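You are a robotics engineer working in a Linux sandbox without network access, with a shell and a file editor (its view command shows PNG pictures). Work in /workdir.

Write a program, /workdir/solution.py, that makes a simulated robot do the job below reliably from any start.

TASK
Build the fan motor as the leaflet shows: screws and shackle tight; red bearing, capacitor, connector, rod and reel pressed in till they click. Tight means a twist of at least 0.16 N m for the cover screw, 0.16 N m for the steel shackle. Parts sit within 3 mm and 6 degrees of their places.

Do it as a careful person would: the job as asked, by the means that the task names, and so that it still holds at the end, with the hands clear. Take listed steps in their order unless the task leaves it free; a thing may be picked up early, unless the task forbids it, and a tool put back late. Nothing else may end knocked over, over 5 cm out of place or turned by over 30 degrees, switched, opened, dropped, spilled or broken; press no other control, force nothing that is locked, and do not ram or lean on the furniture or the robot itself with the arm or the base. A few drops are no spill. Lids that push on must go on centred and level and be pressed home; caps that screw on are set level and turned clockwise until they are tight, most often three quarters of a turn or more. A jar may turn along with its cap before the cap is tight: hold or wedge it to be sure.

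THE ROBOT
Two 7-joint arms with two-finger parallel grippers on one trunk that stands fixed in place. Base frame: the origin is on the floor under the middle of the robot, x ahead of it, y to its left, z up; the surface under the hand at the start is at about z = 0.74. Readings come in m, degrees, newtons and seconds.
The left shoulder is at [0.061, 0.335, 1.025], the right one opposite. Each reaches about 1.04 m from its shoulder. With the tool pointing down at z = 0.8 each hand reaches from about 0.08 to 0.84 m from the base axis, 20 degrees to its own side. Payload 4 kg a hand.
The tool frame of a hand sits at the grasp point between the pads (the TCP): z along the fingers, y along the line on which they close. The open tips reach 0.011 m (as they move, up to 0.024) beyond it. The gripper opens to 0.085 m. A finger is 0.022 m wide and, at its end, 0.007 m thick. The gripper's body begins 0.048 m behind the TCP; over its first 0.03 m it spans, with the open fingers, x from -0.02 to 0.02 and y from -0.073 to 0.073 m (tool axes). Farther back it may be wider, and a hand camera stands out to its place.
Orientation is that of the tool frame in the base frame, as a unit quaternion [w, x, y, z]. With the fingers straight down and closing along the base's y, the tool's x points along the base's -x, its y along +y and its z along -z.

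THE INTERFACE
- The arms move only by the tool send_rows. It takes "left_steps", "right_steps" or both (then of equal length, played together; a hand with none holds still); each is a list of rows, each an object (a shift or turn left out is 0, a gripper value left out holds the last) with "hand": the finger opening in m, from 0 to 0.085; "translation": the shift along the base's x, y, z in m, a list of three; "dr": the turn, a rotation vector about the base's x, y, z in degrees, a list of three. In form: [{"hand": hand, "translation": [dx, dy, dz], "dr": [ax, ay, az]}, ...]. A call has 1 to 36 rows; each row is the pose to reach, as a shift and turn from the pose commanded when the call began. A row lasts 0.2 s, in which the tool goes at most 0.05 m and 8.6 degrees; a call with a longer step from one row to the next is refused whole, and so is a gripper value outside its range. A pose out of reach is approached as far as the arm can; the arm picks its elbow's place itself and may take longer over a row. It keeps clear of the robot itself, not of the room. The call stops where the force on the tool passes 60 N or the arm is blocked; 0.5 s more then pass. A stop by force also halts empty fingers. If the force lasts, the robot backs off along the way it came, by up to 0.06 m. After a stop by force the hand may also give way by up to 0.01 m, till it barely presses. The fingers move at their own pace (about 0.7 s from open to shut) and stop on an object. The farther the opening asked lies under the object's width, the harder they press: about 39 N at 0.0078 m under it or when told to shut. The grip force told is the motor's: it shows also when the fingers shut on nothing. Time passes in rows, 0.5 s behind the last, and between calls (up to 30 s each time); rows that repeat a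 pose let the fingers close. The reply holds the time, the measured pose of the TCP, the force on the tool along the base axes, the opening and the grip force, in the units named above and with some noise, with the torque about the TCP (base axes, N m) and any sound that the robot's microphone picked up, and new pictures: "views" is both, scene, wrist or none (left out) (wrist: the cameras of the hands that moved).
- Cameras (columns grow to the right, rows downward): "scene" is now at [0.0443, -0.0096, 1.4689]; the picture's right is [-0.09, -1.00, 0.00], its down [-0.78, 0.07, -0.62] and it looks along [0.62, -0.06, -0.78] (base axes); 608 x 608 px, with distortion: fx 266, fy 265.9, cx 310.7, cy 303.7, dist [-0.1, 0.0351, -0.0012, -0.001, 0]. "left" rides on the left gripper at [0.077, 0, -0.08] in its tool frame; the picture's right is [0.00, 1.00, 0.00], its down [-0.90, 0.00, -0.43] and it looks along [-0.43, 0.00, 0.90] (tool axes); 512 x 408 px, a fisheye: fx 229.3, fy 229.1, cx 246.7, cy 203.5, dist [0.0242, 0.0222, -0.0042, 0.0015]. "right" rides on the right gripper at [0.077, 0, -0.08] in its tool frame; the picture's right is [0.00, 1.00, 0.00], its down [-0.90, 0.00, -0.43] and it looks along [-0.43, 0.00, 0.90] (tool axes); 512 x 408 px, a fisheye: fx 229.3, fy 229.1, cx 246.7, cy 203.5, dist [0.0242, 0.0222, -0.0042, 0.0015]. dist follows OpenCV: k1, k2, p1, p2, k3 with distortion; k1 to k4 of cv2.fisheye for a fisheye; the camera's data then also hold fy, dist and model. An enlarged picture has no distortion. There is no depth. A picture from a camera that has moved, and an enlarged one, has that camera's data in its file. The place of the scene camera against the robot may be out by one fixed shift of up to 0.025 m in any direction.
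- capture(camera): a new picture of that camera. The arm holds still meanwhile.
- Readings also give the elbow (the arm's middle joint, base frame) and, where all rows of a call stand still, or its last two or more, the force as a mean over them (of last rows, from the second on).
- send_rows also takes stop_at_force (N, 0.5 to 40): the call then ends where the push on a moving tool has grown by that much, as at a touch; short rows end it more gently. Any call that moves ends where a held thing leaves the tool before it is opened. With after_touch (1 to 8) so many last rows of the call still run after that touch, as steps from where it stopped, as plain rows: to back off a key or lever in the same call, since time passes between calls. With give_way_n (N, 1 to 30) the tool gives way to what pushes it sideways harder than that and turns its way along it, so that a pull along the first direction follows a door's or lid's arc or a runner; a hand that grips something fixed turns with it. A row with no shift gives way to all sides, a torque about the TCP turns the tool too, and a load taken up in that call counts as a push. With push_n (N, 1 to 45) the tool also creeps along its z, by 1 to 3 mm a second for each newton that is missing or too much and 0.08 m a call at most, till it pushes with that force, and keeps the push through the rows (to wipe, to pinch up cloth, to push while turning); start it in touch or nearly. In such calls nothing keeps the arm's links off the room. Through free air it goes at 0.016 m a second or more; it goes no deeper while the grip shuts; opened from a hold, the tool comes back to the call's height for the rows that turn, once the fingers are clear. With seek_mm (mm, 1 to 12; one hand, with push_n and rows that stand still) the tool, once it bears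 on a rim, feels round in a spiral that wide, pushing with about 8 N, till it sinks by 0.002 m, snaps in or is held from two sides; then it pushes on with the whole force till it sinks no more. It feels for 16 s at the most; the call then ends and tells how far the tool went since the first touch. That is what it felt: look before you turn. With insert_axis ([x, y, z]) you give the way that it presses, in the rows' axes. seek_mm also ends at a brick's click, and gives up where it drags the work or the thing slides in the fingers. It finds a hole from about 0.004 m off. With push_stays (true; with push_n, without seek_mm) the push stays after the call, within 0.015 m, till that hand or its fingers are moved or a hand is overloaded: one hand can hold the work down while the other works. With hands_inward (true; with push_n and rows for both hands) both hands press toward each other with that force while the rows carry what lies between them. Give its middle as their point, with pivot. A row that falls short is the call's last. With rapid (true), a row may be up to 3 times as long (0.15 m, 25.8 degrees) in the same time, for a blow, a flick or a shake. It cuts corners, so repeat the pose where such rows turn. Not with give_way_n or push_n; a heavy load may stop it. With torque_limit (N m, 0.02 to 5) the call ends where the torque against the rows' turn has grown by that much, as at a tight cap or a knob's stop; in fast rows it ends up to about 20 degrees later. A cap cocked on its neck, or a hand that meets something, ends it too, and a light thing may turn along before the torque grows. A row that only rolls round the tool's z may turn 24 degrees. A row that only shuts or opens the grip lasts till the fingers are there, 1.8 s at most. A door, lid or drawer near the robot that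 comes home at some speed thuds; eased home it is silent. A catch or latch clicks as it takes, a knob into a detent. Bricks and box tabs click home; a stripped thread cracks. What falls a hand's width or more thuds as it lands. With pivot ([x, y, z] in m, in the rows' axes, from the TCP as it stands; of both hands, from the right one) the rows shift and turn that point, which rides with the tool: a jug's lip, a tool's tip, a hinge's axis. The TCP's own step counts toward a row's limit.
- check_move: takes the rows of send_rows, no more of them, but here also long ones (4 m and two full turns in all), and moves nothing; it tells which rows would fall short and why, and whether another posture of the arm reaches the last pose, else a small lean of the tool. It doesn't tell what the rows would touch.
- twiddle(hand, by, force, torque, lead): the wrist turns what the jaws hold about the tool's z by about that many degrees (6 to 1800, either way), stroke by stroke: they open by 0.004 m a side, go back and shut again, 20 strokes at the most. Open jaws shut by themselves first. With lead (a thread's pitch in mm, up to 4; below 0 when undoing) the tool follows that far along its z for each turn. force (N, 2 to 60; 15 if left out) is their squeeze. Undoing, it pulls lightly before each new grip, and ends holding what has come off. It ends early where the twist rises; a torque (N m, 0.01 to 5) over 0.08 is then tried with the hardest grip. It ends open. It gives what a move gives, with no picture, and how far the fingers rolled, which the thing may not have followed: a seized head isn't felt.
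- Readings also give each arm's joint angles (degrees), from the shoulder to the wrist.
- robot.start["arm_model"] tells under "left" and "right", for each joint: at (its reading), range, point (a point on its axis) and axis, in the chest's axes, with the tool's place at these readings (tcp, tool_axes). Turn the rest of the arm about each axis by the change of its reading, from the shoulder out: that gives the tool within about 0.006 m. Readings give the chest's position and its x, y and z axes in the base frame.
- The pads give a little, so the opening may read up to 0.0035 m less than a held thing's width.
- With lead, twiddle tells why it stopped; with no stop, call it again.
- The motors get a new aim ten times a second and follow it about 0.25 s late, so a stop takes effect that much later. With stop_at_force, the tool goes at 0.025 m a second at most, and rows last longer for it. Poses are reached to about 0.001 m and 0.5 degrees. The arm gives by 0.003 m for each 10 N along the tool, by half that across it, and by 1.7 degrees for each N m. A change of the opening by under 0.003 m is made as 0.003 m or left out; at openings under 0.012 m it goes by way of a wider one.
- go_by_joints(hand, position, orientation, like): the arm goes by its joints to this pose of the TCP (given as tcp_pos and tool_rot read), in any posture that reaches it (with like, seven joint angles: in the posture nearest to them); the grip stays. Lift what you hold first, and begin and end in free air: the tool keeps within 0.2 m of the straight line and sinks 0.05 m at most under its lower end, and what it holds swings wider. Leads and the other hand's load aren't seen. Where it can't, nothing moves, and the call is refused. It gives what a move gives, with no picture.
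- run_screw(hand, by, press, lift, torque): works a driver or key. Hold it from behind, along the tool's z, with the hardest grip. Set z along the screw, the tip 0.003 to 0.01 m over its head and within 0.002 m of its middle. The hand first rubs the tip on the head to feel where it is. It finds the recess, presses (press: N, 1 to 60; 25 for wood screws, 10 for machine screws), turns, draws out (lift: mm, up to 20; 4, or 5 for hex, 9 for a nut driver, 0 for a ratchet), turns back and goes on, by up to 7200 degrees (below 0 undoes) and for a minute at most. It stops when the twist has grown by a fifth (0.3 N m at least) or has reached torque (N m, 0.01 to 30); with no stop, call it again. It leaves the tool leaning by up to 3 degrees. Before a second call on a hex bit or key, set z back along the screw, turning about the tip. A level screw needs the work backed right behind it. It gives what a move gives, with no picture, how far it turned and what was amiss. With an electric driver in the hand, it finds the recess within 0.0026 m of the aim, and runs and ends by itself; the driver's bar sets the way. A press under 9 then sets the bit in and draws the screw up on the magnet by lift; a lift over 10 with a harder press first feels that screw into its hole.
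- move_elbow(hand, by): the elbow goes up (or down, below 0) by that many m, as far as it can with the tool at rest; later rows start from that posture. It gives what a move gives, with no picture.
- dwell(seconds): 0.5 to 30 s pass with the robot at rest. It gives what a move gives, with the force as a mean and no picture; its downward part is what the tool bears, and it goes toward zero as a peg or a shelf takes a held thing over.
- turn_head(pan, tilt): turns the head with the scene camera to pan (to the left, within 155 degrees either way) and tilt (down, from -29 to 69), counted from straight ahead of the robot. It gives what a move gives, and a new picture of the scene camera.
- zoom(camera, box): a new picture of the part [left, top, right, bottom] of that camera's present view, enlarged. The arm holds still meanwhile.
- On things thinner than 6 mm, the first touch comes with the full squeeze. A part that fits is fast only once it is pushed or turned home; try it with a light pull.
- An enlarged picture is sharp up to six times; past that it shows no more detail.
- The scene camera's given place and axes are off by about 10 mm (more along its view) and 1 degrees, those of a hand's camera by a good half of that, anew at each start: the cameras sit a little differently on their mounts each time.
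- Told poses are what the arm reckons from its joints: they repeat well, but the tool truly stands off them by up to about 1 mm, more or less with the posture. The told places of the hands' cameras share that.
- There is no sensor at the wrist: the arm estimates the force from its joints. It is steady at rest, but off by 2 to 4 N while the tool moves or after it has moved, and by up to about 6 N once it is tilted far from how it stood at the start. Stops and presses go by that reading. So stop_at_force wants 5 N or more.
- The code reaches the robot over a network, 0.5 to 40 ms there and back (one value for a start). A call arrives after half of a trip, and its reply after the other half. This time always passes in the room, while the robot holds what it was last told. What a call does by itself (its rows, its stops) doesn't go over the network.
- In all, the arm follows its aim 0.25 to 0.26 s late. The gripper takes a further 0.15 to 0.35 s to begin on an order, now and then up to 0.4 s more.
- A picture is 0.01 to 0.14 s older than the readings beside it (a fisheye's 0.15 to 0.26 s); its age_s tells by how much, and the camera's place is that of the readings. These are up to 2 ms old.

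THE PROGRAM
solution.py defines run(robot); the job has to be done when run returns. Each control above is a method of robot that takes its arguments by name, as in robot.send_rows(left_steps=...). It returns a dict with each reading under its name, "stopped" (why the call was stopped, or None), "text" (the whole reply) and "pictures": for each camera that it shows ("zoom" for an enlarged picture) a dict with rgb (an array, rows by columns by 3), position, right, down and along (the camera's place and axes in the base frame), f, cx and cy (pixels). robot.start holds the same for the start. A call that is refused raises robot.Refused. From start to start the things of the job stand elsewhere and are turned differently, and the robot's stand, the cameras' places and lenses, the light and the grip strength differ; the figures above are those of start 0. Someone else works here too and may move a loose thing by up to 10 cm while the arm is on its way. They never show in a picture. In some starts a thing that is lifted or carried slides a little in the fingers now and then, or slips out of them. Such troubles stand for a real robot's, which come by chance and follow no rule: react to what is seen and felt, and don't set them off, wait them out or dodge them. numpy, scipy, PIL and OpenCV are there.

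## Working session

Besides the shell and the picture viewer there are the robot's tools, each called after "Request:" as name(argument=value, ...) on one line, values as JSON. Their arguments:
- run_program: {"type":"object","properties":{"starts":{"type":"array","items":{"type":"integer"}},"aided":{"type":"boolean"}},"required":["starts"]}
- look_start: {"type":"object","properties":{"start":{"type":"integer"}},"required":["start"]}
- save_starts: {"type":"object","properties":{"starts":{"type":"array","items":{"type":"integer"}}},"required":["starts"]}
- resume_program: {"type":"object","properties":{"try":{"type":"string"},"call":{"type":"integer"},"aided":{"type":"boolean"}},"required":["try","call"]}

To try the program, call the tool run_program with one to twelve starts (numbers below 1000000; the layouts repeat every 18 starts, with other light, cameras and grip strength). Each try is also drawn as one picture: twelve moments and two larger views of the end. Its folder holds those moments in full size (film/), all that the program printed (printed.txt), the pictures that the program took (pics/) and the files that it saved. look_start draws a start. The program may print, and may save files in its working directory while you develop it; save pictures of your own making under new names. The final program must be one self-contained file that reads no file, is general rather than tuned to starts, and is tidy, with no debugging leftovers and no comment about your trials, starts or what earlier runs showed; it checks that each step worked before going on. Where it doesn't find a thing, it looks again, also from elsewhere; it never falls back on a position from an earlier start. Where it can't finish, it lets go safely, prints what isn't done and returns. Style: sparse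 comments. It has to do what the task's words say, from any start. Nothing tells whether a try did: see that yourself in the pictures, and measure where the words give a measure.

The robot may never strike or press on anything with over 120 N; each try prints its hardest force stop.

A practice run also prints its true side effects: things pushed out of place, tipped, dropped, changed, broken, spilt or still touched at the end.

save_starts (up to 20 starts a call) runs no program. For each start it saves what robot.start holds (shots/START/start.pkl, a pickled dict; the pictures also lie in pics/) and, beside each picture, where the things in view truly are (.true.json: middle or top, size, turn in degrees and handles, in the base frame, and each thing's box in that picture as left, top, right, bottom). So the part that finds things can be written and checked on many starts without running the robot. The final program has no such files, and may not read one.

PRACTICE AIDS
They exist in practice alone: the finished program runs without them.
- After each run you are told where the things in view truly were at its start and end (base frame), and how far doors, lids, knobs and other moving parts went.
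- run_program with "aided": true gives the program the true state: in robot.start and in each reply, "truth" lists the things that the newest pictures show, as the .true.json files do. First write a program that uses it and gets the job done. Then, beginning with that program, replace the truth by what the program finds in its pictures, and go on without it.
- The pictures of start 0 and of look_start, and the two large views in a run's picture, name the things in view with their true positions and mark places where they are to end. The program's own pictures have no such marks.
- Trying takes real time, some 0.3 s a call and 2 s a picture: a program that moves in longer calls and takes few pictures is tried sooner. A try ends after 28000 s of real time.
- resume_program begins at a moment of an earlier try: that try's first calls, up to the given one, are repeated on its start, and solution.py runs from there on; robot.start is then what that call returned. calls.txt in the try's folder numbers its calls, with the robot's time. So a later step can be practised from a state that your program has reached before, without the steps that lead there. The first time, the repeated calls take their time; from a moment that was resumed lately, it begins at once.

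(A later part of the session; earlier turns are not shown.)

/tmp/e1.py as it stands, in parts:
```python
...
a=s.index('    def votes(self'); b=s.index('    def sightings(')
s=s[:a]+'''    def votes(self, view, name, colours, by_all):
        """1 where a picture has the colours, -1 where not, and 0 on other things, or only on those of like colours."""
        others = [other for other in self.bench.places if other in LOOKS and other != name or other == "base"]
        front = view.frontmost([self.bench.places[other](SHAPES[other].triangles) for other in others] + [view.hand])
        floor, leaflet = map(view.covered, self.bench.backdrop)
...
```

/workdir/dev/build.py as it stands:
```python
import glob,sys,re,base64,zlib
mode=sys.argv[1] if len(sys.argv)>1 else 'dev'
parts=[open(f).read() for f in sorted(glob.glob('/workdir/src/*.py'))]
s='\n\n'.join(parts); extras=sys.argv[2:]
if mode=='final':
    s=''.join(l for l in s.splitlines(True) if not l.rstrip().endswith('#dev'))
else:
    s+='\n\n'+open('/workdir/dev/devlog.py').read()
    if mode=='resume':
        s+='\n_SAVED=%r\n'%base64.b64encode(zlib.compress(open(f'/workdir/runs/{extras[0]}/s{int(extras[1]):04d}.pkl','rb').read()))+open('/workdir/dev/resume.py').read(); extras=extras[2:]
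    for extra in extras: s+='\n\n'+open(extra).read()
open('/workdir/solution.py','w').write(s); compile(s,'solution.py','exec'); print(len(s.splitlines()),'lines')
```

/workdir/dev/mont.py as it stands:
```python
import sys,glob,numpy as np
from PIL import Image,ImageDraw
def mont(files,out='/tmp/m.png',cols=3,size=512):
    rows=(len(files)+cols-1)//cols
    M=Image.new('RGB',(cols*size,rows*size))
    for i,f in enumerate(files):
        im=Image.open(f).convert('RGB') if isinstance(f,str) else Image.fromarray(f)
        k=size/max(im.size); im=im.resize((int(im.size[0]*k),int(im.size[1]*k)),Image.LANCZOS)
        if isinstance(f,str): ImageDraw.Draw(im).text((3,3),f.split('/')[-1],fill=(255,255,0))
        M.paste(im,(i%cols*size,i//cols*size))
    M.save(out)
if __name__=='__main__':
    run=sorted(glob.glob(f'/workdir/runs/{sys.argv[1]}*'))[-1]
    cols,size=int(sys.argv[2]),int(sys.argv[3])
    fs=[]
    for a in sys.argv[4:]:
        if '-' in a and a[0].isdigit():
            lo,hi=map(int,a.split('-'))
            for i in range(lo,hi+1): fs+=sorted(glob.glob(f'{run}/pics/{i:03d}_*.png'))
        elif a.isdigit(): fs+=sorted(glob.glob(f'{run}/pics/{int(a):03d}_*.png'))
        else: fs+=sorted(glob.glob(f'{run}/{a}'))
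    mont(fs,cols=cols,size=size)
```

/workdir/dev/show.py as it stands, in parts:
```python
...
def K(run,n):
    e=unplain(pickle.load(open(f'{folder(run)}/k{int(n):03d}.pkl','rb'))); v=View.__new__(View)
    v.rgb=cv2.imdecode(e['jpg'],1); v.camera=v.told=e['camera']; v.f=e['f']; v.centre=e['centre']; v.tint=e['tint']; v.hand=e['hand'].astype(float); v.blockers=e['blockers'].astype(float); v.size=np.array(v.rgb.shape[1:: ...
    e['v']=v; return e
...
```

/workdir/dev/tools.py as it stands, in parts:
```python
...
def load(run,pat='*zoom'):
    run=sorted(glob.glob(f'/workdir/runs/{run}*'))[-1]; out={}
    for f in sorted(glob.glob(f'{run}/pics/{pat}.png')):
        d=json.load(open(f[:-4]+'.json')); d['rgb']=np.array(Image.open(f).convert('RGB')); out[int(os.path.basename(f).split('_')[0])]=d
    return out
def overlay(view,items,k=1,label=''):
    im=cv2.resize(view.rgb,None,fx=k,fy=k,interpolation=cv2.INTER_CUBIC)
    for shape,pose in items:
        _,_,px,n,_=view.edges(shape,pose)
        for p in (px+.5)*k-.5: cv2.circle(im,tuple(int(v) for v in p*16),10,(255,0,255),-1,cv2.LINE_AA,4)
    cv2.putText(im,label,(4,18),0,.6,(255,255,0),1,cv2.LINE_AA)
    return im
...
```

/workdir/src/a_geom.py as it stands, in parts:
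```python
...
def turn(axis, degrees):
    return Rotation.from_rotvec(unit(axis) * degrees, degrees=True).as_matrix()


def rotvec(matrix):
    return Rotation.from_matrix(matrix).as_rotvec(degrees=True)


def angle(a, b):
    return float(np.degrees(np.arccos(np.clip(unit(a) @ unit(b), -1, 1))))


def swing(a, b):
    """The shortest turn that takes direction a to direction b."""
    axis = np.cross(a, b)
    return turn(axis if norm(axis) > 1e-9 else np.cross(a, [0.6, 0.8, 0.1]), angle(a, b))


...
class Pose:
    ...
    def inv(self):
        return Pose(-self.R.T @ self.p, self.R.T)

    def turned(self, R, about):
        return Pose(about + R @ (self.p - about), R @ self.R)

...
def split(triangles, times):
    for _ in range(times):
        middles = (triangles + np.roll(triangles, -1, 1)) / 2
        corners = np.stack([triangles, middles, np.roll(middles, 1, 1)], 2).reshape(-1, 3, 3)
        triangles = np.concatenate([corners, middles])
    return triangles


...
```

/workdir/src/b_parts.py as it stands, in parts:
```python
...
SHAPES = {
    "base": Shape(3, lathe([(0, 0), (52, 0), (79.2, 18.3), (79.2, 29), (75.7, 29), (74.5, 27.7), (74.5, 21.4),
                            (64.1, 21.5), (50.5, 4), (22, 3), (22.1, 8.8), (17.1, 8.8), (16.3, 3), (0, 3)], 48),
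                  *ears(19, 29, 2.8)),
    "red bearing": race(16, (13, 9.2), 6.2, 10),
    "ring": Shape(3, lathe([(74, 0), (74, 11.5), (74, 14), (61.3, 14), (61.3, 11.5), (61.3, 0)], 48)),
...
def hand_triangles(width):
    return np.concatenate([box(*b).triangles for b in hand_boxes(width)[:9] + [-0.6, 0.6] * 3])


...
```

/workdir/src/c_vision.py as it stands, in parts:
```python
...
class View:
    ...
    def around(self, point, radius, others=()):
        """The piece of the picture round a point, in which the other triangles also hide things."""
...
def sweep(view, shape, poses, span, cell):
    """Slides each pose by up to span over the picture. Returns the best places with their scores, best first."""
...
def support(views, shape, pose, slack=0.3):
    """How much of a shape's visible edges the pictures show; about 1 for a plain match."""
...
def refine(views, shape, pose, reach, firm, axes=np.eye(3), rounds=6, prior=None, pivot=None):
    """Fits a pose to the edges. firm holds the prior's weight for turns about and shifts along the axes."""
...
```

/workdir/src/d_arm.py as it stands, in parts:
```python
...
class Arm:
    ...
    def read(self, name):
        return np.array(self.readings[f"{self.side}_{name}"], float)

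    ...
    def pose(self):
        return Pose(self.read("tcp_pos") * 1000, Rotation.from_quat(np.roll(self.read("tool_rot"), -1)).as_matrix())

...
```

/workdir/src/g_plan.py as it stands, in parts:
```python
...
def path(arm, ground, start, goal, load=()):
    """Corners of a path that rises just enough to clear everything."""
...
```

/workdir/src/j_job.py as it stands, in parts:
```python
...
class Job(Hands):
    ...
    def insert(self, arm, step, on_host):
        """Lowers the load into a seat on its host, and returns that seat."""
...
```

```bash
cd /workdir; cat src/f_find.py src/e_bench.py; cat dev/show.py dev/resume.py
```

```text
# ---------------------------------------------------------------- finding things

STANDING, ON_SIDE, ON_BACK, OVERTURNED = np.eye(3), turn(Y, 90), turn(X, 90), turn(Y, 180)

# Colours (the first one is searched for), the radii of that patch, and each resting face with its range of yaw.
Looks = namedtuple("Looks", "colours radii faces")
LOOKS = {
    "cover": Looks(("cream",), (0, 80), ((STANDING, 120),)),
    "stator": Looks(("copper", "grey"), (25, 58), ((STANDING, 1),)),
    "canopy": Looks(("brown", "dark brown"), (0, 50), ((STANDING, 1), (ON_SIDE, 360))),
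    "ring": Looks(("white", "grey"), (60, 75), ((STANDING, 1),)),
    "bracket": Looks(("white", "grey"), (0, 42), ((STANDING, 360),)),
    "rod": Looks(("dark brown", "brown", "grey"), (0, 14), ((STANDING, 1), (ON_SIDE, 360))),
    "driver": Looks(("orange", "grey"), (0, 12), ((ON_SIDE, 360),)),
    "capacitor": Looks(("yellow",), (0, 17), ((STANDING, 180), (ON_BACK, 180), (ON_SIDE, 180))),
    "connector": Looks(("green", "brass"), (0, 12), ((STANDING, 180), (ON_BACK, 180), (ON_SIDE, 180))),
    "red bearing": Looks(("red", "grey"), (8, 14), ((STANDING, 1), (ON_SIDE, 180))),
    "blue bearing": Looks(("blue", "grey"), (9, 15), ((STANDING, 1), (ON_SIDE, 180))),
    "spacer": Looks(("brass",), (6, 12), ((STANDING, 1), (ON_SIDE, 180))),
    "reel": Looks(("black", "grey"), (0, 14), ((ON_SIDE, 180),)),
    "shackle": Looks(("grey",), (0, 17), ((STANDING, 180), (ON_SIDE, 360), (ON_BACK, 360), (OVERTURNED, 180))),
    **dict.fromkeys(SCREWS, Looks(("grey",), (0, 5), ((ON_SIDE, 360), (OVERTURNED, 1)))),
}
LIKELY = 0.36


def grown(mask, pixels):
    return cv2.dilate(mask.astype(np.uint8), np.ones((2 * pixels + 1,) * 2, np.uint8)) > 0


def likeness(piece, name, pose):
    """How well a pose explains the edges and the colours of a picture; about 1 for a plain match."""
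    outline = piece.covered(pose(SHAPES[name].triangles))
    inside, coloured = outline & (piece.votes != 0), piece.votes > 0
    near = cv2.distanceTransform((~inside).astype(np.uint8), cv2.DIST_L2, 3) < 7 * piece.scale(pose.p)
    overlap = (inside & coloured).sum() / max((inside | coloured & near).sum(), 0.7 * outline.sum(), 1)
    return (min(support([piece], SHAPES[name], pose, 0.4), 1.3) + overlap) / 2


def right_way_up(views, name, pose, before):
    """Turns a box end for end where the dots of its top, or else what was known before, say so."""
    shape = SHAPES[name]
    other = pose.turned(turn(pose.R[:, 1], 180), pose(shape.middle))
    facing, view, shown = max(((unit(v.camera.p - q(shape.middle)) @ q.R[:, 2], v, q) for v in views for q in (pose, other)),
                              key=lambda option: option[0])
    on, beside = (shown([(x, side * y, shape.high[2]) for x in DOTS[name] for side in (-1, 1)]) for y in (0.5, 4.3))
    if facing < 0.3 or not view.sees(np.vstack([on, beside])).all():
        return pose if pose.R[:, 2] @ before.R[:, 2] > 0 else other
    difference = view.sample(view.tones(), on[None])[0] - view.sample(view.tones(), beside[None])[0]
    dotted = np.median(np.linalg.norm(difference, axis=1)) > 0.3
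    return shown if dotted else (other if shown is pose else pose)


class Finder:
    def __init__(self, bench):
        self.bench = bench

    def votes(self, view, name, colours, by_all):
        """1 where a picture has the colours, -1 where not, and 0 on other things, or only on those of like colours."""
        others = [other for other in self.bench.places if other in LOOKS and other != name or other == "base"]
        front = view.frontmost([self.bench.places[other](SHAPES[other].triangles) for other in others] + [view.hand])
        floor, leaflet = map(view.covered, self.bench.backdrop)
        dull = view.mask("grey", "cream")
        for _ in range(int(min(12 * abs(view.scale(self.bench.board.p)), 60)) * floor.any()):
            floor = grown(floor, 1) & dull
        shown = neutral = False
        for colour in colours:
            alike = [by_all or colour in LOOKS.get(other, LOOKS["cover"]).colours for other in others]
            explained = grown(np.array(alike + [True, False])[front], 2)
            shown, neutral = shown | view.mask(colour) & ~explained & ~leaflet & ~floor, neutral | explained
        return np.where(shown, 1, neutral - 1.0).astype(np.float32)

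    def sightings(self, views, name, by_all):
        """Places where the views show an unexplained patch of the thing's colour, best first."""
        (inner, outer), middle = LOOKS[name].radii, self.bench.board.p
        cell, ground, found, places = max(1, outer / 14), self.bench.relief(name), [], []
        reach = int((1.5 * outer + 4) / cell)
        r = np.hypot(*np.mgrid[-reach:reach + 1, -reach:reach + 1]) * cell
        core = (r >= inner) & (r <= outer)
        kernel = (core - 0.35 * ((r > 1.15 * outer + 2) & (r < reach * cell) | (r < 0.8 * inner))) / core.sum()
        z = middle[2] + min(SHAPES[name].middle[2], LOOKS[name].radii[1], 35)
        for view in views:
            corners = view.on_plane([(0, 0), (0, view.size[1]), (view.size[0], 0), view.size], z)[:, :2]
            low, high = np.clip([corners.min(0), corners.max(0)], middle[:2] - (350, 590), middle[:2] + (450, 590))
            if min(high - low) < 20:
                continue
            grid = np.mgrid[low[0]:high[0]:cell, low[1]:high[1]:cell, z:z + 1].transpose(1, 2, 3, 0)[:, :, 0]
            shine = 1 + 2 * np.clip(view.tones()[..., 2], 0, 1)
            patch = shine * (self.votes(view, name, LOOKS[name].colours[:1], by_all) > 0)
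            response = cv2.filter2D(view.sample(patch, grid), -1, kernel, borderType=cv2.BORDER_CONSTANT)
            peaks = (response > 0.15) & (response == cv2.dilate(response, np.ones((reach, reach), np.uint8)))
            for strength, place in zip(response[peaks], grid[peaks]):
                lower = view.on_plane(view.project(place), z - 12)
                steep = unit(view.camera.p - place)[2]
                found.append((strength * steep ** 2, lower if ground.at(lower) < middle[2] - 6 else place))
        for _, place in sorted(found, key=lambda f: -f[0]):
            if all(norm(place - other) > 0.6 * outer + 5 for other in places):
                places.append(place)
        return places

    def rests(self, name, place, ground):
        """The poses in which a thing may lie at about a place."""
        shape, poses = SHAPES[name], []
        level, step = ground.is_level(place, shape.radius + 3), 5 if shape.radius > 100 else 12
        for face, span in LOOKS[name].faces:
            for yaw in range(0, span, step):
                if level and yaw:
                    poses.append(poses[-1].turned(turn(Z, step), poses[-1](shape.middle)))
                    continue
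                tried = []
                for shift in [0 * X] if level else [0 * X, 6 * X, -6 * X, 6 * Y, -6 * Y]:
                    pose = ground.rest(shape, turn(Z, yaw) @ face, place + shift)
                    if all(angle(pose.R[2], other.R[2]) > 7 or abs(pose.p[2] - other.p[2]) > 4 for other in tried):
                        tried.append(pose)
                poses += tried
        for hole in self.holes(name, place, 12):
            poses += [Pose(hole)] + [Pose(hole + Z, turn(Z, yaw) @ turn(Y, by)) for by in (24, 42) for yaw in range(0, 360, 30)]
        return poses

    def holes(self, name, place, reach):
        """Where the foot of a screw would be in the holes near a place."""
        holes = list(self.bench.board(STRIP_HOLES))
        if "cover" in self.bench.places:
            holes += [self.bench.places["cover"](ear.p) for ear in EARS]
        return [hole for hole in holes if name in SCREWS and norm(flat(hole - place)) < reach]

    def in_hole(self, name, pose):
        return pose.tilt < 50 and bool(self.holes(name, pose.p, 4))

    def piece(self, view, name, place, span):
        piece = view.around(place, SHAPES[name].radius + span + 4, self.bench.triangles(name))
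        piece.votes = self.votes(piece, name, LOOKS[name].colours, False)
        return piece

    def best_pieces(self, views, name, place, span):
        """The best piece of picture from each of the two best standpoints."""
        radius = min(SHAPES[name].radius, 95)
        probes = place + radius * np.array([turn(Z, a) @ X * r for a in range(0, 360, 45) for r in (0.4, 1)])
        others, ranked, chosen = self.bench.triangles(name), [], []
        for view in views:
            if view.sees(probes).mean() > 0.4:
                shown = view.around(place, radius + 10, others).sees(probes).mean()
                ranked.append((shown ** 4 * view.scale(place) * unit(view.camera.p - place)[2] ** 3, shown, view))
        for _, shown, view in sorted(ranked, key=lambda r: -r[0]):
            if not chosen or shown > 0.8 and norm(view.camera.p - chosen[0].camera.p) > 50:
                chosen.append(view)
        return [self.piece(view, name, place, span) for view in chosen[:2]]

    def fit(self, pieces, name, place, span, guesses=()):
        """The likeness and the pose of a thing within span of a place in the first piece."""
        shape, ground, first, best = SHAPES[name], self.bench.relief(name), pieces[0], (0, None)
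        poses = [pose + flat(first.on_plane(first.project(place), pose(shape.middle)[2]) - pose(shape.middle))
                 for pose in self.rests(name, place, ground)]
        ranked = sweep(first, shape, poses + list(guesses), span, np.clip(shape.radius / 25, 0.4, 2))
        for _, pose in ranked[:8]:
            pose = refine([first], shape, pose, 1 + shape.radius / 25, (1e3, 1e3, 0, 0, 0, 1e3), rounds=4)
            rested = refine([first], shape, ground.rest(shape, pose.R, pose(shape.middle)), 1.5,
                            (1e3, 1e3, 0, 0, 0, 1e3), rounds=4)
            in_hole = self.in_hole(name, pose)
            misplaced = pose.tilt / 8 if in_hole else min(norm(rested(shape.middle) - pose(shape.middle)), 10)
            for candidate, penalty in ((pose, 0.015 * misplaced), (rested, 0))[:2 - in_hole]:
                fits = [candidate] + [refine([piece], shape, candidate, 2.5, (1e3, 1e3, 1e3, 0, 0, 1e3), rounds=4)
                                      for piece in pieces[1:]]
                scores = [likeness(piece, name, fit) for piece, fit in zip(pieces, fits)]
                score = np.average(scores, weights=(2, 1)[:len(scores)]) - penalty
                best = max(best, (score, candidate), key=lambda b: b[0])
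        return best

    def fit_resting(self, pieces, name, pose):
        """Fits a pose closely; on uneven ground it may tilt."""
        shape = SHAPES[name]
        resting = refine(pieces, shape, pose, 1.5, (1e3, 1e3, 0, 0, 0, 20))
        if self.bench.relief(name).is_level(pose(shape.middle), shape.radius + 3) or pose.tilt < 5 and self.in_hole(name, pose):
            return resting
        free = refine(pieces, shape, pose, 2 + shape.radius / 25, (0.02, 0.02, 0, 0, 0, 0.5), rounds=9)
        return free if support(pieces, shape, free) > 1.07 * support(pieces, shape, resting) else resting

    def fit_seated(self, pieces, name, seat):
        """The likeness and the pose of a thing that is in a seat or stuck on the way in."""
        shape = SHAPES[name]
        turns = [np.eye(3)] + [turn(axis, by) for axis in (X, Y, Z) for by in (-6, -3, 3, 6)]
        starts = [seat.turned(R, seat(shape.middle)) + lift * Z for R in turns for lift in (0, 3, 6)]
        starts = [seat] + sorted(starts, key=lambda pose: -support(pieces, shape, pose, 1))[:3]
        tilting = 2 / shape.radius ** 1.5
        fits = [refine(pieces, shape, pose, 2, (tilting, tilting, 0.002, 0, 0, 0.1), rounds=8, prior=seat) for pose in starts]
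        pose = max(fits, key=lambda pose: support(pieces, shape, pose))
        return np.mean([likeness(piece, name, pose) for piece in pieces]), pose

    def study(self, views, name, seat):
        """Fits a known thing anew in close views, the first from above; False if it is not there."""
        shape, places, before = SHAPES[name], self.bench.places, self.bench.places[name]
        place, span = before(shape.middle), 7 + 0.15 * shape.radius
        others = self.bench.triangles("board")
        nearby = [view.around(place, shape.radius + 35, others) for view in views]
        places["board"] = refine(nearby, SHAPES["board"], places["board"], 4, (1e5, 1e5, 1e3, 3, 3, 1e4))
        pieces = [self.piece(view, name, place, span) for view in views]
        score, pose = self.fit(pieces, name, place, span, [before])
        seated = self.fit_seated(pieces, name, seat) if seat else (0, None)
        log("  likeness", score, seated[0])  #dev
        if max(score, seated[0]) < LIKELY:
            return False
        pose = seated[1] if seat and seated[0] > score - 0.05 else self.fit_resting(pieces, name, pose)
        places[name] = right_way_up(pieces, name, pose, before) if name in DOTS else pose
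        return True

    def find(self, views, name, least=LIKELY, by_all=True, avoid=()):
        """Looks for a thing in the views and notes where it is."""
        self.bench.places.pop(name, None)
        span, best = 6 + 0.3 * SHAPES[name].radius, (least, None)
        places = [p for p in self.sightings(views, name, by_all) if all(norm(flat(p - q)) > span + 4 for q in avoid)]
        for place in places[:14]:
            pieces = self.best_pieces(views, name, place, span)
            best = max(best, self.fit(pieces, name, place, span) if pieces else best, key=lambda b: b[0])
            if best[0] > 0.7:
                break
        if best[1] is not None:
            self.bench.places[name] = best[1]
        return best[0]
# ---------------------------------------------------------------- the bench

ROOM = (790, -680)  # how far to the left and to the right of the board's middle the walls may begin
TIPS = [np.array([turn(turn(Z, a) @ X, by) for a in range(0, 360, 30)]) for by in (6, 2, 0.6)]


class Relief:
    """Heights on a grid of millimetres."""

    def __init__(self, corner, heights):
        self.corner, self.heights = corner, heights
        self.wider = {}

    @staticmethod
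    def of(triangles):
        normals = unit(normals_of(triangles))
        order = np.argsort(triangles[..., 2].mean(1))
        order = order[normals[order, 2] > 0.02]
        triangles, normals = triangles[order], normals[order]
        corner = np.floor(triangles[..., :2].min((0, 1))).astype(int)
        cells = triangles[..., 1::-1] - corner[::-1]
        numbers = paint(cells, (cells.max((0, 1)) + 2).astype(int))
        x, y = np.indices(numbers.shape) + corner[:, None, None]
        a, b, c = (np.c_[-normals[:, :2], np.einsum("ij,ij->i", normals, triangles[:, 0])] / normals[:, 2:]).T
        heights = np.minimum(a[numbers] * x + b[numbers] * y + c[numbers], triangles[..., 2].max(1)[numbers])
        return Relief(corner, np.where(numbers < 0, 0, heights).astype(np.float32))

    def raised(self, patches):
        heights = self.heights.copy()
        for patch in patches:
            low = patch.corner - self.corner
            high = low + patch.heights.shape
            if (low >= 0).all() and (high <= heights.shape).all():
                piece = heights[low[0]:high[0], low[1]:high[1]]
                np.maximum(piece, patch.heights, out=piece)
        return Relief(self.corner, heights)

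    def widened(self, by):
        if by and by not in self.wider:
            last = (by - 1) % 3 + 1
            disc = (np.hypot(*np.mgrid[-last:last + 1, -last:last + 1]) <= last + 0.3).astype(np.uint8)
            self.wider[by] = Relief(self.corner, cv2.dilate(self.widened(by - last).heights, disc))
        return self.wider.get(by, self)

    def at(self, points):
        rows, columns = (np.clip((points[..., k] - float(self.corner[k] - 0.5)).astype(np.int32), 0, size - 1)
                         for k, size in enumerate(self.heights.shape))
        return self.heights.ravel()[rows * self.heights.shape[1] + columns]

    def gap(self, points):
        """How far each cloud of points could sink."""
        return (points[..., 2] - self.at(points)).min(-1)

    def is_level(self, place, radius):
        return np.ptp(self.at(place + np.mgrid[-1:1:15j, -1:1:15j, 0:1].reshape(3, -1).T * radius)) < 1

    def rest(self, shape, R, place):
        """The pose into which a thing tips while its middle stays over a place."""
        points = shape.skin - shape.middle
        place = flat(place)
        gap = self.gap(points @ R.T + place)
        for tips in TIPS:
            for _ in range(8):
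                gaps = self.gap(points @ (tips @ R).transpose(0, 2, 1) + place)
                if gaps.max() < gap + 0.01:
                    break
                R, gap = tips[gaps.argmax()] @ R, gaps.max()
        return Pose(place - gap * Z - R @ shape.middle, R)


class Bench:
    """What is known of the things on the table."""

    def __init__(self, board):
        self.places = {"board": board}
        self.patches = {}
        table = np.full((1300, 1700), board.p[2] - 12, np.float32)
        table[:, :850 + ROOM[1]] = table[:, 850 + ROOM[0]:] = 1600
        self.table = Relief(board.p[:2].astype(int) - (600, 850), table)
        self.backdrop = None

    @property
    def board(self):
        return self.places["board"]

    def find_backdrop(self, views):
        """Marks the leaflet and what lies beyond the table's front edge."""
        self.places["leaflet"] = refine(views, SHAPES["leaflet"], self.places["leaflet"], 16, (1e4, 1e4, 0, 0, 0, 1e4), rounds=9)
        grid = self.board(np.mgrid[-165:-320:-1, -380:380:10, -12:-11].transpose(1, 2, 3, 0)[:, :, 0])
        wood = np.max([view.sample(view.mask("wood"), grid) for view in views], 0).mean(1)
        edge = -164 - np.flatnonzero(wood >= 0.5 * wood.max())[-1]
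        floor = box(edge - 400, edge, -800, 800, -13, -12)
        tent = moved(prism([(-280, 0), (4, 0), (-135, 275)], -216, 216), Pose(R=turn(Z, 180) @ turn(X, 90)))
        self.backdrop = [split(self.board(floor.triangles), 4), split(self.places["leaflet"](tent.triangles), 3)]

    def triangles(self, *without):
        """All that may hide a thing. The board is taken a little low, so that it hides nothing that lies on it."""
        return [(pose - 1.5 * Z * (name == "board"))(SHAPES[name].triangles)
                for name, pose in self.places.items() if name not in without]

    def relief(self, *without):
        for name, pose in self.places.items():
            if self.patches.get(name, (None,))[0] is not pose:
                self.patches[name] = pose, Relief.of((pose - 8 * X * (name == "leaflet"))(SHAPES[name].triangles))
        return self.table.raised(self.patches[name][1] for name in self.places if name not in without)
import sys; sys.path.insert(0,'/workdir/dev')
from tools import *
def unplain(x):
    if isinstance(x,(tuple,list)) and len(x)==3 and isinstance(x[0],str) and x[0]=='P': return Pose(x[1],x[2])
    if isinstance(x,dict): return {k:unplain(v) for k,v in x.items()}
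    if isinstance(x,list): return [unplain(v) for v in x]
    return x
def folder(run): return sorted(glob.glob(f'/workdir/runs/*{run}' if 'start' in run else f'/workdir/runs/{run}*'))[-1]
def K(run,n):
    e=unplain(pickle.load(open(f'{folder(run)}/k{int(n):03d}.pkl','rb'))); v=View.__new__(View)
    v.rgb=cv2.imdecode(e['jpg'],1); v.camera=v.told=e['camera']; v.f=e['f']; v.centre=e['centre']; v.tint=e['tint']; v.hand=e['hand'].astype(float); v.blockers=e['blockers'].astype(float); v.size=np.array(v.rgb.shape[1::-1]); v.slopes={}; v.votes=None
    e['v']=v; return e
if __name__=='__main__':
    cols,size=int(sys.argv[1]),int(sys.argv[2]); ims=[]
    for a in sys.argv[3:]:
        if 'start' in a: run=a; continue
        for n in (range(int(a.split('-')[0]),int(a.split('-')[1])+1) if '-' in a else [a]):
            e=K(run,n); ims.append(overlay(e['v'],[(SHAPES[m],q) for m,q in e['items']],size/max(e['v'].size),f"{run.split('start')[1]}:{n} {e['tag']}"))
    mont(ims,cols=cols,size=size)
def bench_of(e):
    B=Bench(e['places']['board']); B.places.update(e['places']); B.backdrop=e.get('floor',B.backdrop); return B
def tags(run,a=1,b=999):
    return [(n,pickle.load(open(f,'rb'))['tag']) for n in range(a,b+1) for f in glob.glob(f'{folder(run)}/k{n:03d}.pkl')]
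def job_at(run,call):
    ns=globals(); exec(open('/workdir/dev/resume.py').read(),ns)
    job=Job.__new__(Job); restore(job,pickle.load(open(f'{folder(run)}/s{int(call):04d}.pkl','rb'))); return job
def log(*a): print(*a)
def _unplain(x):
    if isinstance(x,(tuple,list)) and len(x)==3 and isinstance(x[0],str) and x[0]=='P': return Pose(x[1],x[2])
    if isinstance(x,dict): return {k:_unplain(v) for k,v in x.items()}
    if isinstance(x,list): return [_unplain(v) for v in x]
    return x
def restore(job,d,robot=None):
    d=_unplain(d); readings=dict(d['readings']); job.arms=[]
    for a in d['arms']:
        arm=Arm.__new__(Arm); vars(arm).update(a,robot=robot,readings=readings); arm.load=arm.load and Load(*arm.load); job.arms.append(arm)
    vars(job).update(d['job']); job.bench=Bench(d['places']['board']); job.bench.places.update(d['places']); job.bench.backdrop=d['floor']
    job.views=[]; job.finder,job.places=Finder(job.bench),job.bench.places
    return d
if '_SAVED' in globals():
    import base64,zlib
    _mount=Job.mount; Job.mount=lambda self,step: step.name in self.mounted or _mount(self,step)
    _tighten=Job.tighten_screws; Job.tighten_screws=lambda self: not self.untight or _tighten(self)
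    def _init(self,robot): self._robot=robot
    def _begin(self):
        robot=vars(self).pop('_robot'); _STATE.update(restore(self,pickle.loads(zlib.decompress(base64.b64decode(_SAVED))),robot)['state'])
    Job.__init__=_init; Job.begin=_begin
```

```bash
cd /workdir; grep -h -E "tip|on head|stroke|twist|driven|TROUBLE|handover|taken" runs/032_start7/log.txt | cut -c1-170 | tail -52; ls runs | grep 032; sed -n 1,30p dev/tools.py | cut -c1-200 | grep -n "def "; grep -n "def " dev/tools.py | cut -c1-150
```

```text
634s c520 k165 TROUBLE fitting the blue bearing the blue bearing is nowhere to be seen
859s c714 k257 TROUBLE fitting the blue bearing the blue bearing is nowhere to be seen
1081s c908 k349 TROUBLE fitting the blue bearing the blue bearing is nowhere to be seen
1299s c1100 k441 TROUBLE fitting the blue bearing the blue bearing is nowhere to be seen
1516s c1292 k533 TROUBLE fitting the blue bearing the blue bearing is nowhere to be seen
1744s c1487 k625 TROUBLE fitting the blue bearing the blue bearing is nowhere to be seen
1968s c1682 k717 TROUBLE fitting the blue bearing the blue bearing is nowhere to be seen
2192s c1878 k809 TROUBLE fitting the blue bearing the blue bearing is nowhere to be seen
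2410s c2071 k901 TROUBLE fitting the blue bearing the blue bearing is nowhere to be seen
2634s c2264 k989 TROUBLE fitting the blue bearing the blue bearing is nowhere to be seen
2856s c2458 k1081 TROUBLE fitting the blue bearing the blue bearing is nowhere to be seen
3080s c2654 k1173 TROUBLE fitting the blue bearing the blue bearing is nowhere to be seen
3298s c2847 k1265 TROUBLE fitting the blue bearing the blue bearing is nowhere to be seen
032_start0
032_start10
032_start14
032_start2
032_start3
032_start4
032_start7
032_start8
7:def load(run,pat='*zoom'):
12:def overlay(view,items,k=1,label=''):
19:def plane_img(view,o,u,v,half,size=600,grid=10):
7:def load(run,pat='*zoom'):
12:def overlay(view,items,k=1,label=''):
19:def plane_img(view,o,u,v,half,size=600,grid=10):
34:def tune(views,prof,extra,pose,sides=48,spacing=3,smooth=(),wins=(2.5,2,1.5,1,.7,.5,.4,.4),fixed=(),anchor=None,show=True):
65:def kept(run):
68:def tcp(e,side=None):
70:def side(d,o,half,m,size=512,grid=10):
72:def topv(d,o,half,m,size=512,grid=10): return plane_img(View(d,m),o,X,Y,half,size,grid)
73:def pfit(views,build,x,poses,spacing,wins=(2,1.5,1,.7,.5,.4,.4),slide=3.0,vfirm=None):
94:def showk(run,ids,mounts,cols=3,size=512):
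101:def mk(e,m=Pose()):
105:def data(run):
110:def setup(r):
121:def centre(name,pose):
123:def err(name,pose,T):
```

```bash
cd /workdir; python3 dev/build.py; OMP_NUM_THREADS=1 python3 dev/show.py 5 330 032_start3 105 113 145 148 155 106 107 149 150 157
```

```text
2156 lines
```

View /tmp/m.png

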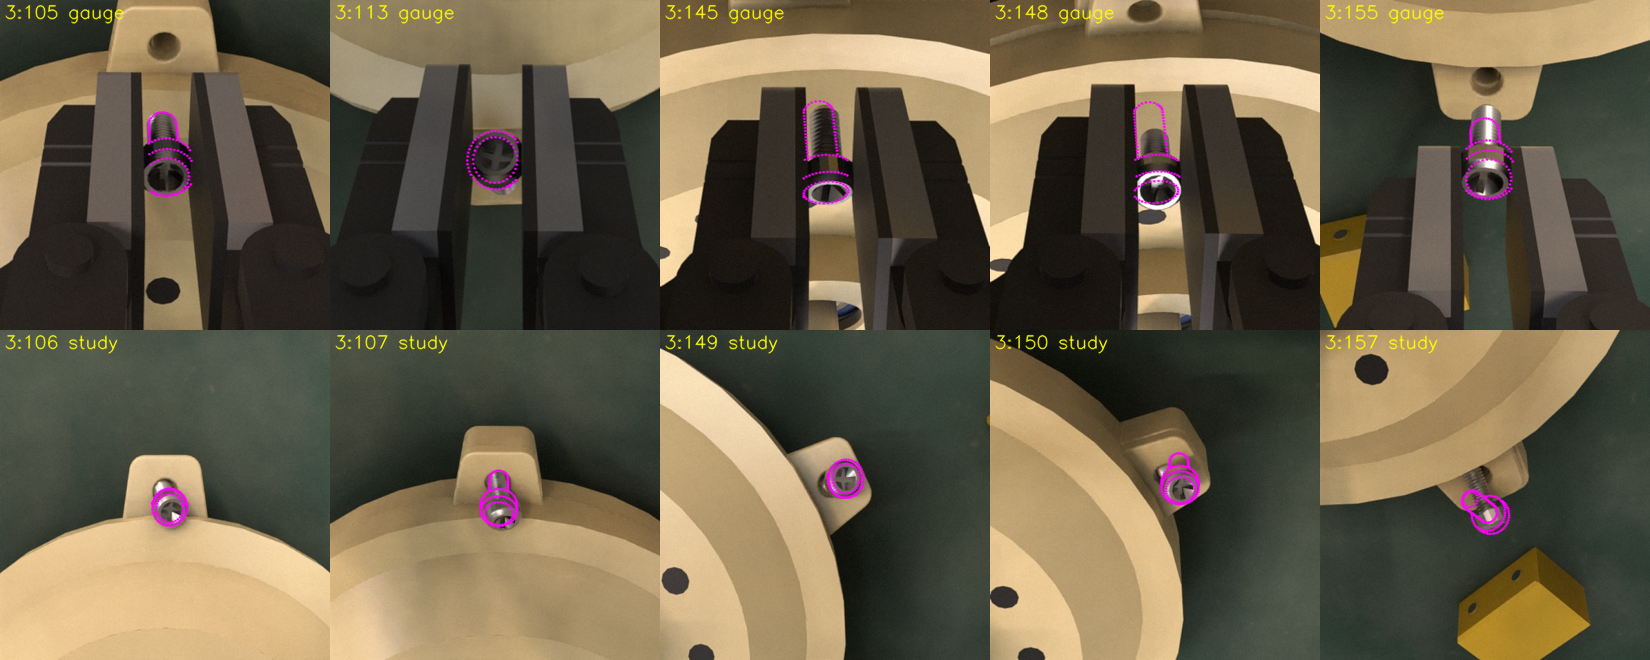

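```bash
cd /workdir; cat > /tmp/list_g.py <<'E'
import sys; sys.path.insert(0,'/workdir/dev')
from show import *
import glob,pickle
L=[]
for r in sorted(glob.glob('/workdir/runs/03[012]_start*')):
    for f in sorted(glob.glob(r+'/k*.pkl')):
        try: e=pickle.load(open(f,'rb'))
        except Exception: continue
        if e['tag'] in('gauge','held') and e['items'] and e['items'][0][0].startswith('screw'): L.append((r.split('/')[-1],int(f.split('/k')[-1][:-4]),e['tag']))
pickle.dump(L,open('/tmp/gl.pkl','wb')); print(len(L)); print([ (a[-9:].replace('_start','_'),b) for a,b,c in L if c=='gauge'])
E
OMP_NUM_THREADS=1 python3 /tmp/list_g.py; sed -n 7,18p dev/tools.py; cat /tmp/g1.py | head -30
```

```text
125
[('1_10', 78), ('1_10', 86), ('1_10', 93), ('1_10', 101), ('1_10', 109), ('1_10', 118), ('31_3', 84), ('31_3', 91), ('31_3', 99), ('31_3', 106), ('31_3', 114), ('31_3', 115), ('31_3', 122), ('31_3', 131), ('31_7', 73), ('31_7', 81), ('32_0', 86), ('32_0', 94), ('32_0', 102), ('32_0', 108), ('32_0', 114), ('32_0', 122), ('32_0', 123), ('32_0', 130), ('32_0', 137), ('32_0', 143), ('32_0', 151), ('32_0', 152), ('32_0', 159), ('32_0', 166), ('2_10', 95), ('2_10', 96), ('2_10', 103), ('2_10', 112), ('2_10', 120), ('2_10', 128), ('2_14', 88), ('32_3', 105), ('32_3', 113), ('32_3', 129), ('32_3', 137), ('32_3', 145), ('32_3', 148), ('32_3', 155), ('32_3', 169), ('32_3', 177), ('32_3', 192), ('32_3', 204), ('32_3', 212), ('32_4', 91), ('32_4', 97), ('32_4', 105), ('32_4', 113), ('32_4', 147), ('32_4', 155), ('32_8', 143), ('32_8', 151), ('32_8', 159), ('32_8', 160), ('32_8', 166), ('32_8', 174), ('32_8', 181), ('32_8', 191), ('32_8', 192), ('32_8', 199)]
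def load(run,pat='*zoom'):
    run=sorted(glob.glob(f'/workdir/runs/{run}*'))[-1]; out={}
    for f in sorted(glob.glob(f'{run}/pics/{pat}.png')):
        d=json.load(open(f[:-4]+'.json')); d['rgb']=np.array(Image.open(f).convert('RGB')); out[int(os.path.basename(f).split('_')[0])]=d
    return out
def overlay(view,items,k=1,label=''):
    im=cv2.resize(view.rgb,None,fx=k,fy=k,interpolation=cv2.INTER_CUBIC)
    for shape,pose in items:
        _,_,px,n,_=view.edges(shape,pose)
        for p in (px+.5)*k-.5: cv2.circle(im,tuple(int(v) for v in p*16),10,(255,0,255),-1,cv2.LINE_AA,4)
    cv2.putText(im,label,(4,18),0,.6,(255,255,0),1,cv2.LINE_AA)
    return im
import sys; sys.path.insert(0,'/workdir/dev')
from show import *
import re
ref=job_at('031_start3',101).arms
for run in sys.argv[1:]:
    L=open(folder(run)+'/log.txt').read().splitlines()
    for i,l in enumerate(L):
        if '  plan ' in '  '+l.split(' ',3)[-1][:6]: side=0 if ' left ' in l else 1
        if '  gauge ' in l:
            k=int(l.split()[2][1:])+1; e=K(run,k); name,old=e['items'][0]
            arm=ref[side]
            if run.startswith('031'): arm=job_at(run,sorted(glob.glob(folder(run)+'/s0*.pkl'))[0][-8:-4]).arms[side]
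            tool=e['v'].camera@arm.camera.inv(); S=SHAPES[name]; w=float(l.split()[-1])
            m=re.search(r'err \[(.*?)\] T t(\S+) y(\S+)',L[i+1]); err=np.array(m[1].split(),float)
            t=time.time(); f=fit_held(e['v'],name,e['before'],tool,w,True); t=time.time()-t
            c=(S.low+S.high)/2; sh=np.linalg.norm(e['v'].project(old(S.skin))-e['v'].project(e['before'](S.skin)),axis=1).mean()/e['v'].scale(old.p)
            used=old if sh>.3 else e['before']
            np.set_printoptions(precision=1)
            print(run[2:],k,name.ljust(12),'moved',tool.R.T@(f(c)-e['before'](c)),rotvec(tool.R.T@f.R@e['before'].R.T@tool.R),'err old',err,'new',err+f(c)-used(c),'tilt %.0f/%s'%(f.tilt,m[2]),'%.2f %.1fs'%(support([e['v']],S,f),t))
```

```bash
cd /workdir; cat > /tmp/gs.py <<'E'
import sys; sys.path.insert(0,'/workdir/dev')
from show import *
import pickle
L=[x for x in pickle.load(open('/tmp/gl.pkl','rb')) if x[2]==(sys.argv[3] if len(sys.argv)>3 else 'gauge')]
def tool_of(v):
    A=hand_triangles(9)[96:].reshape(-1,3); B=v.hand[96:].reshape(-1,3); a,b=A.mean(0),B.mean(0)
    U,_,Vt=np.linalg.svd((B-b).T@(A-a)); R=U@np.diag([1,1,np.linalg.det(U@Vt)])@Vt; return Pose(b-R@a,R)
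exec(open('/tmp/fs.py').read())
ims=[]; S=SHAPES['screw']
for run,k,_ in L[int(sys.argv[1]):int(sys.argv[2])]:
    e=K(run,k); v=e['v']; tool=tool_of(v); name,old=e['items'][0]; before=e.get('before',old)
    t=time.time(); f=fit_screw(v,before,tool); t=time.time()-t
    d=tool.inv()(f(13.5*Z))-tool.inv()(before(13.5*Z)); r=rotvec(tool.R.T@f.R@before.R.T@tool.R)
    p=v.around(f(S.middle),11)
    ims.append(overlay(p,[(S,f)],200/max(p.size),f"{k} {r[1]:.0f} {support([v],S,f):.2f}"))
    print(run[1:3],run[9:],k,d.round(1),r.round(0),'y %.1f'%tool.inv()(f(13.5*Z))[1],end=' | ' if len(ims)%3 else '\n')
print(t)
mont(ims,cols=8,size=200)
E
cat > /tmp/fs.py <<'E'
def fit_screw(view, expected, tool):
    shape=SHAPES['screw']; y=tool.R[:,1]; head=13.5*Z
    axis=expected.R[:,2]
    square=expected.turned(swing(axis,axis-(axis@y)*y),expected(head)) if abs(axis@y)<0.7 else expected
    square=square-((square(shape.middle)-tool.p)@y)*y
    tilted=[square.turned(turn(y,a),square(head)) for a in range(-36,37,3)]
    firm=(0.1,0.0005,0.1,0.01,0.5,0.3)
    def merit(pose):
        change=np.r_[angle(pose.R[:,2],square.R[:,2]),(pose(head)-square(head))@tool.R]
        return support([view],shape,pose,0.3)-0.02*np.log1p((change/(6,1,0.4,2))**2).sum()
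    fits=[refine([view],shape,pose,0.8,firm,tool.R,5,None,head) for _,pose in sweep(view,shape,tilted,3.5,0.2)[:10]]
    return max(fits,key=merit)
E
OMP_NUM_THREADS=1 python3 /tmp/gs.py 26 66
```

```text
32 0 151 [-1.5  0.1  0.6] [-0. -1.  0.] y 0.1 | 32 0 152 [-0.5 -0.   0.1] [-1.  0. -0.] y 0.0 | 32 0 159 [ 0.1 -0.3 -0.1] [-0. -0. -0.] y -0.1
32 0 166 [ 0.1 -0.4 -0. ] [ 0. -2. -0.] y -0.3 | 32 10 95 [-0.1  0.3 -0.1] [-0.  0. -0.] y 0.5 | 32 10 96 [ 0.2  0.  -0. ] [-0.  0. -0.] y 0.2
32 10 103 [0.5 0.1 0. ] [-0. -1.  0.] y 0.3 | 32 10 112 [ 0.3 -0.  -0.1] [ 0.  0. -0.] y 0.2 | 32 10 120 [-0.5  0.2  0. ] [ 0.  0. -0.] y 0.1
32 10 128 [-0.5  0.1  0. ] [ 0.  0. -0.] y -0.2 | 32 14 88 [ 0.2  0.1 -0.1] [-1. -0.  0.] y 0.4 | 32 3 105 [ 0.2 -0.7 -0. ] [ 1.  0. -0.] y -0.2
32 3 113 [ 0.2  0.6 -0.1] [ -1. -14.  -0.] y 0.6 | 32 3 129 [-0.4  0.6 -0.1] [ 1.  1. -0.] y -0.1 | 32 3 137 [ 0.  -0.2  0. ] [ 1.  9. -1.] y 5.5
32 3 145 [-2.   1.1  1. ] [-2. -5.  1.] y 0.9 | 32 3 148 [-1.5  0.5  0.6] [ -4. -28.   1.] y 0.8 | 32 3 155 [-0.2 -0.4 -0. ] [-2. 15. -0.] y -0.3
32 3 169 [-4.1  1.   2.8] [  0. -45.   5.] y 0.7 | 32 3 177 [-0.6  0.6  0.4] [-1. -4.  0.] y 0.6 | 32 3 192 [-0.4  1.   0. ] [ 0. -5. -0.] y -0.0
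32 3 204 [ 0.8  0.4 -0.4] [ -0. -15.   0.] y 0.3 | 32 3 212 [0.5 0.1 0.2] [  0. -12.   0.] y -0.4 | 32 4 91 [ 0.  -0.7  0. ] [ 2. 23. -2.] y 4.5
32 4 97 [-0.2  0.1  0. ] [  1. -10.   2.] y 5.4 | 32 4 105 [-1.3 -0.8  0.5] [-0. -1.  0.] y -0.0 | 32 4 113 [ 0.1 -0.1 -0.1] [-0. -7. -0.] y -0.2
32 4 147 [-0.5 -0.1  0.4] [ 0.  2. -0.] y -0.6 | 32 4 155 [-0.7  0.2  0.3] [ 1. -3. -0.] y -0.3 | 32 8 143 [-0.1  1.1  0. ] [-3. 21.  0.] y -4.5
32 8 151 [ 0.8  0.6 -0.3] [-7. -2.  3.] y 0.4 | 32 8 159 [ 0.2  0.  -0.1] [  1. -21.   1.] y 0.4 | 32 8 160 [ 0.3 -0.   0.1] [  1. -16.   1.] y 0.4
32 8 166 [ 0.1 -0.1  0.1] [-1.  1. -0.] y -5.4 | 32 8 174 [ 1.2 -0.  -0.5] [ 0. -1.  0.] y 0.9 | 32 8 181 [-0.1  0.1 -0.1] [-1.  0.  0.] y -0.3
32 8 191 [ 0.5 -0.1 -0.1] [ 1. -4.  0.] y 0.9 | 32 8 192 [ 0.   0.1 -0.1] [ 1. -5.  0.] y 1.0 | 32 8 199 [0.5 0.1 0.1] [ 0. -1. -0.] y -0.0
0.09771275520324707
```

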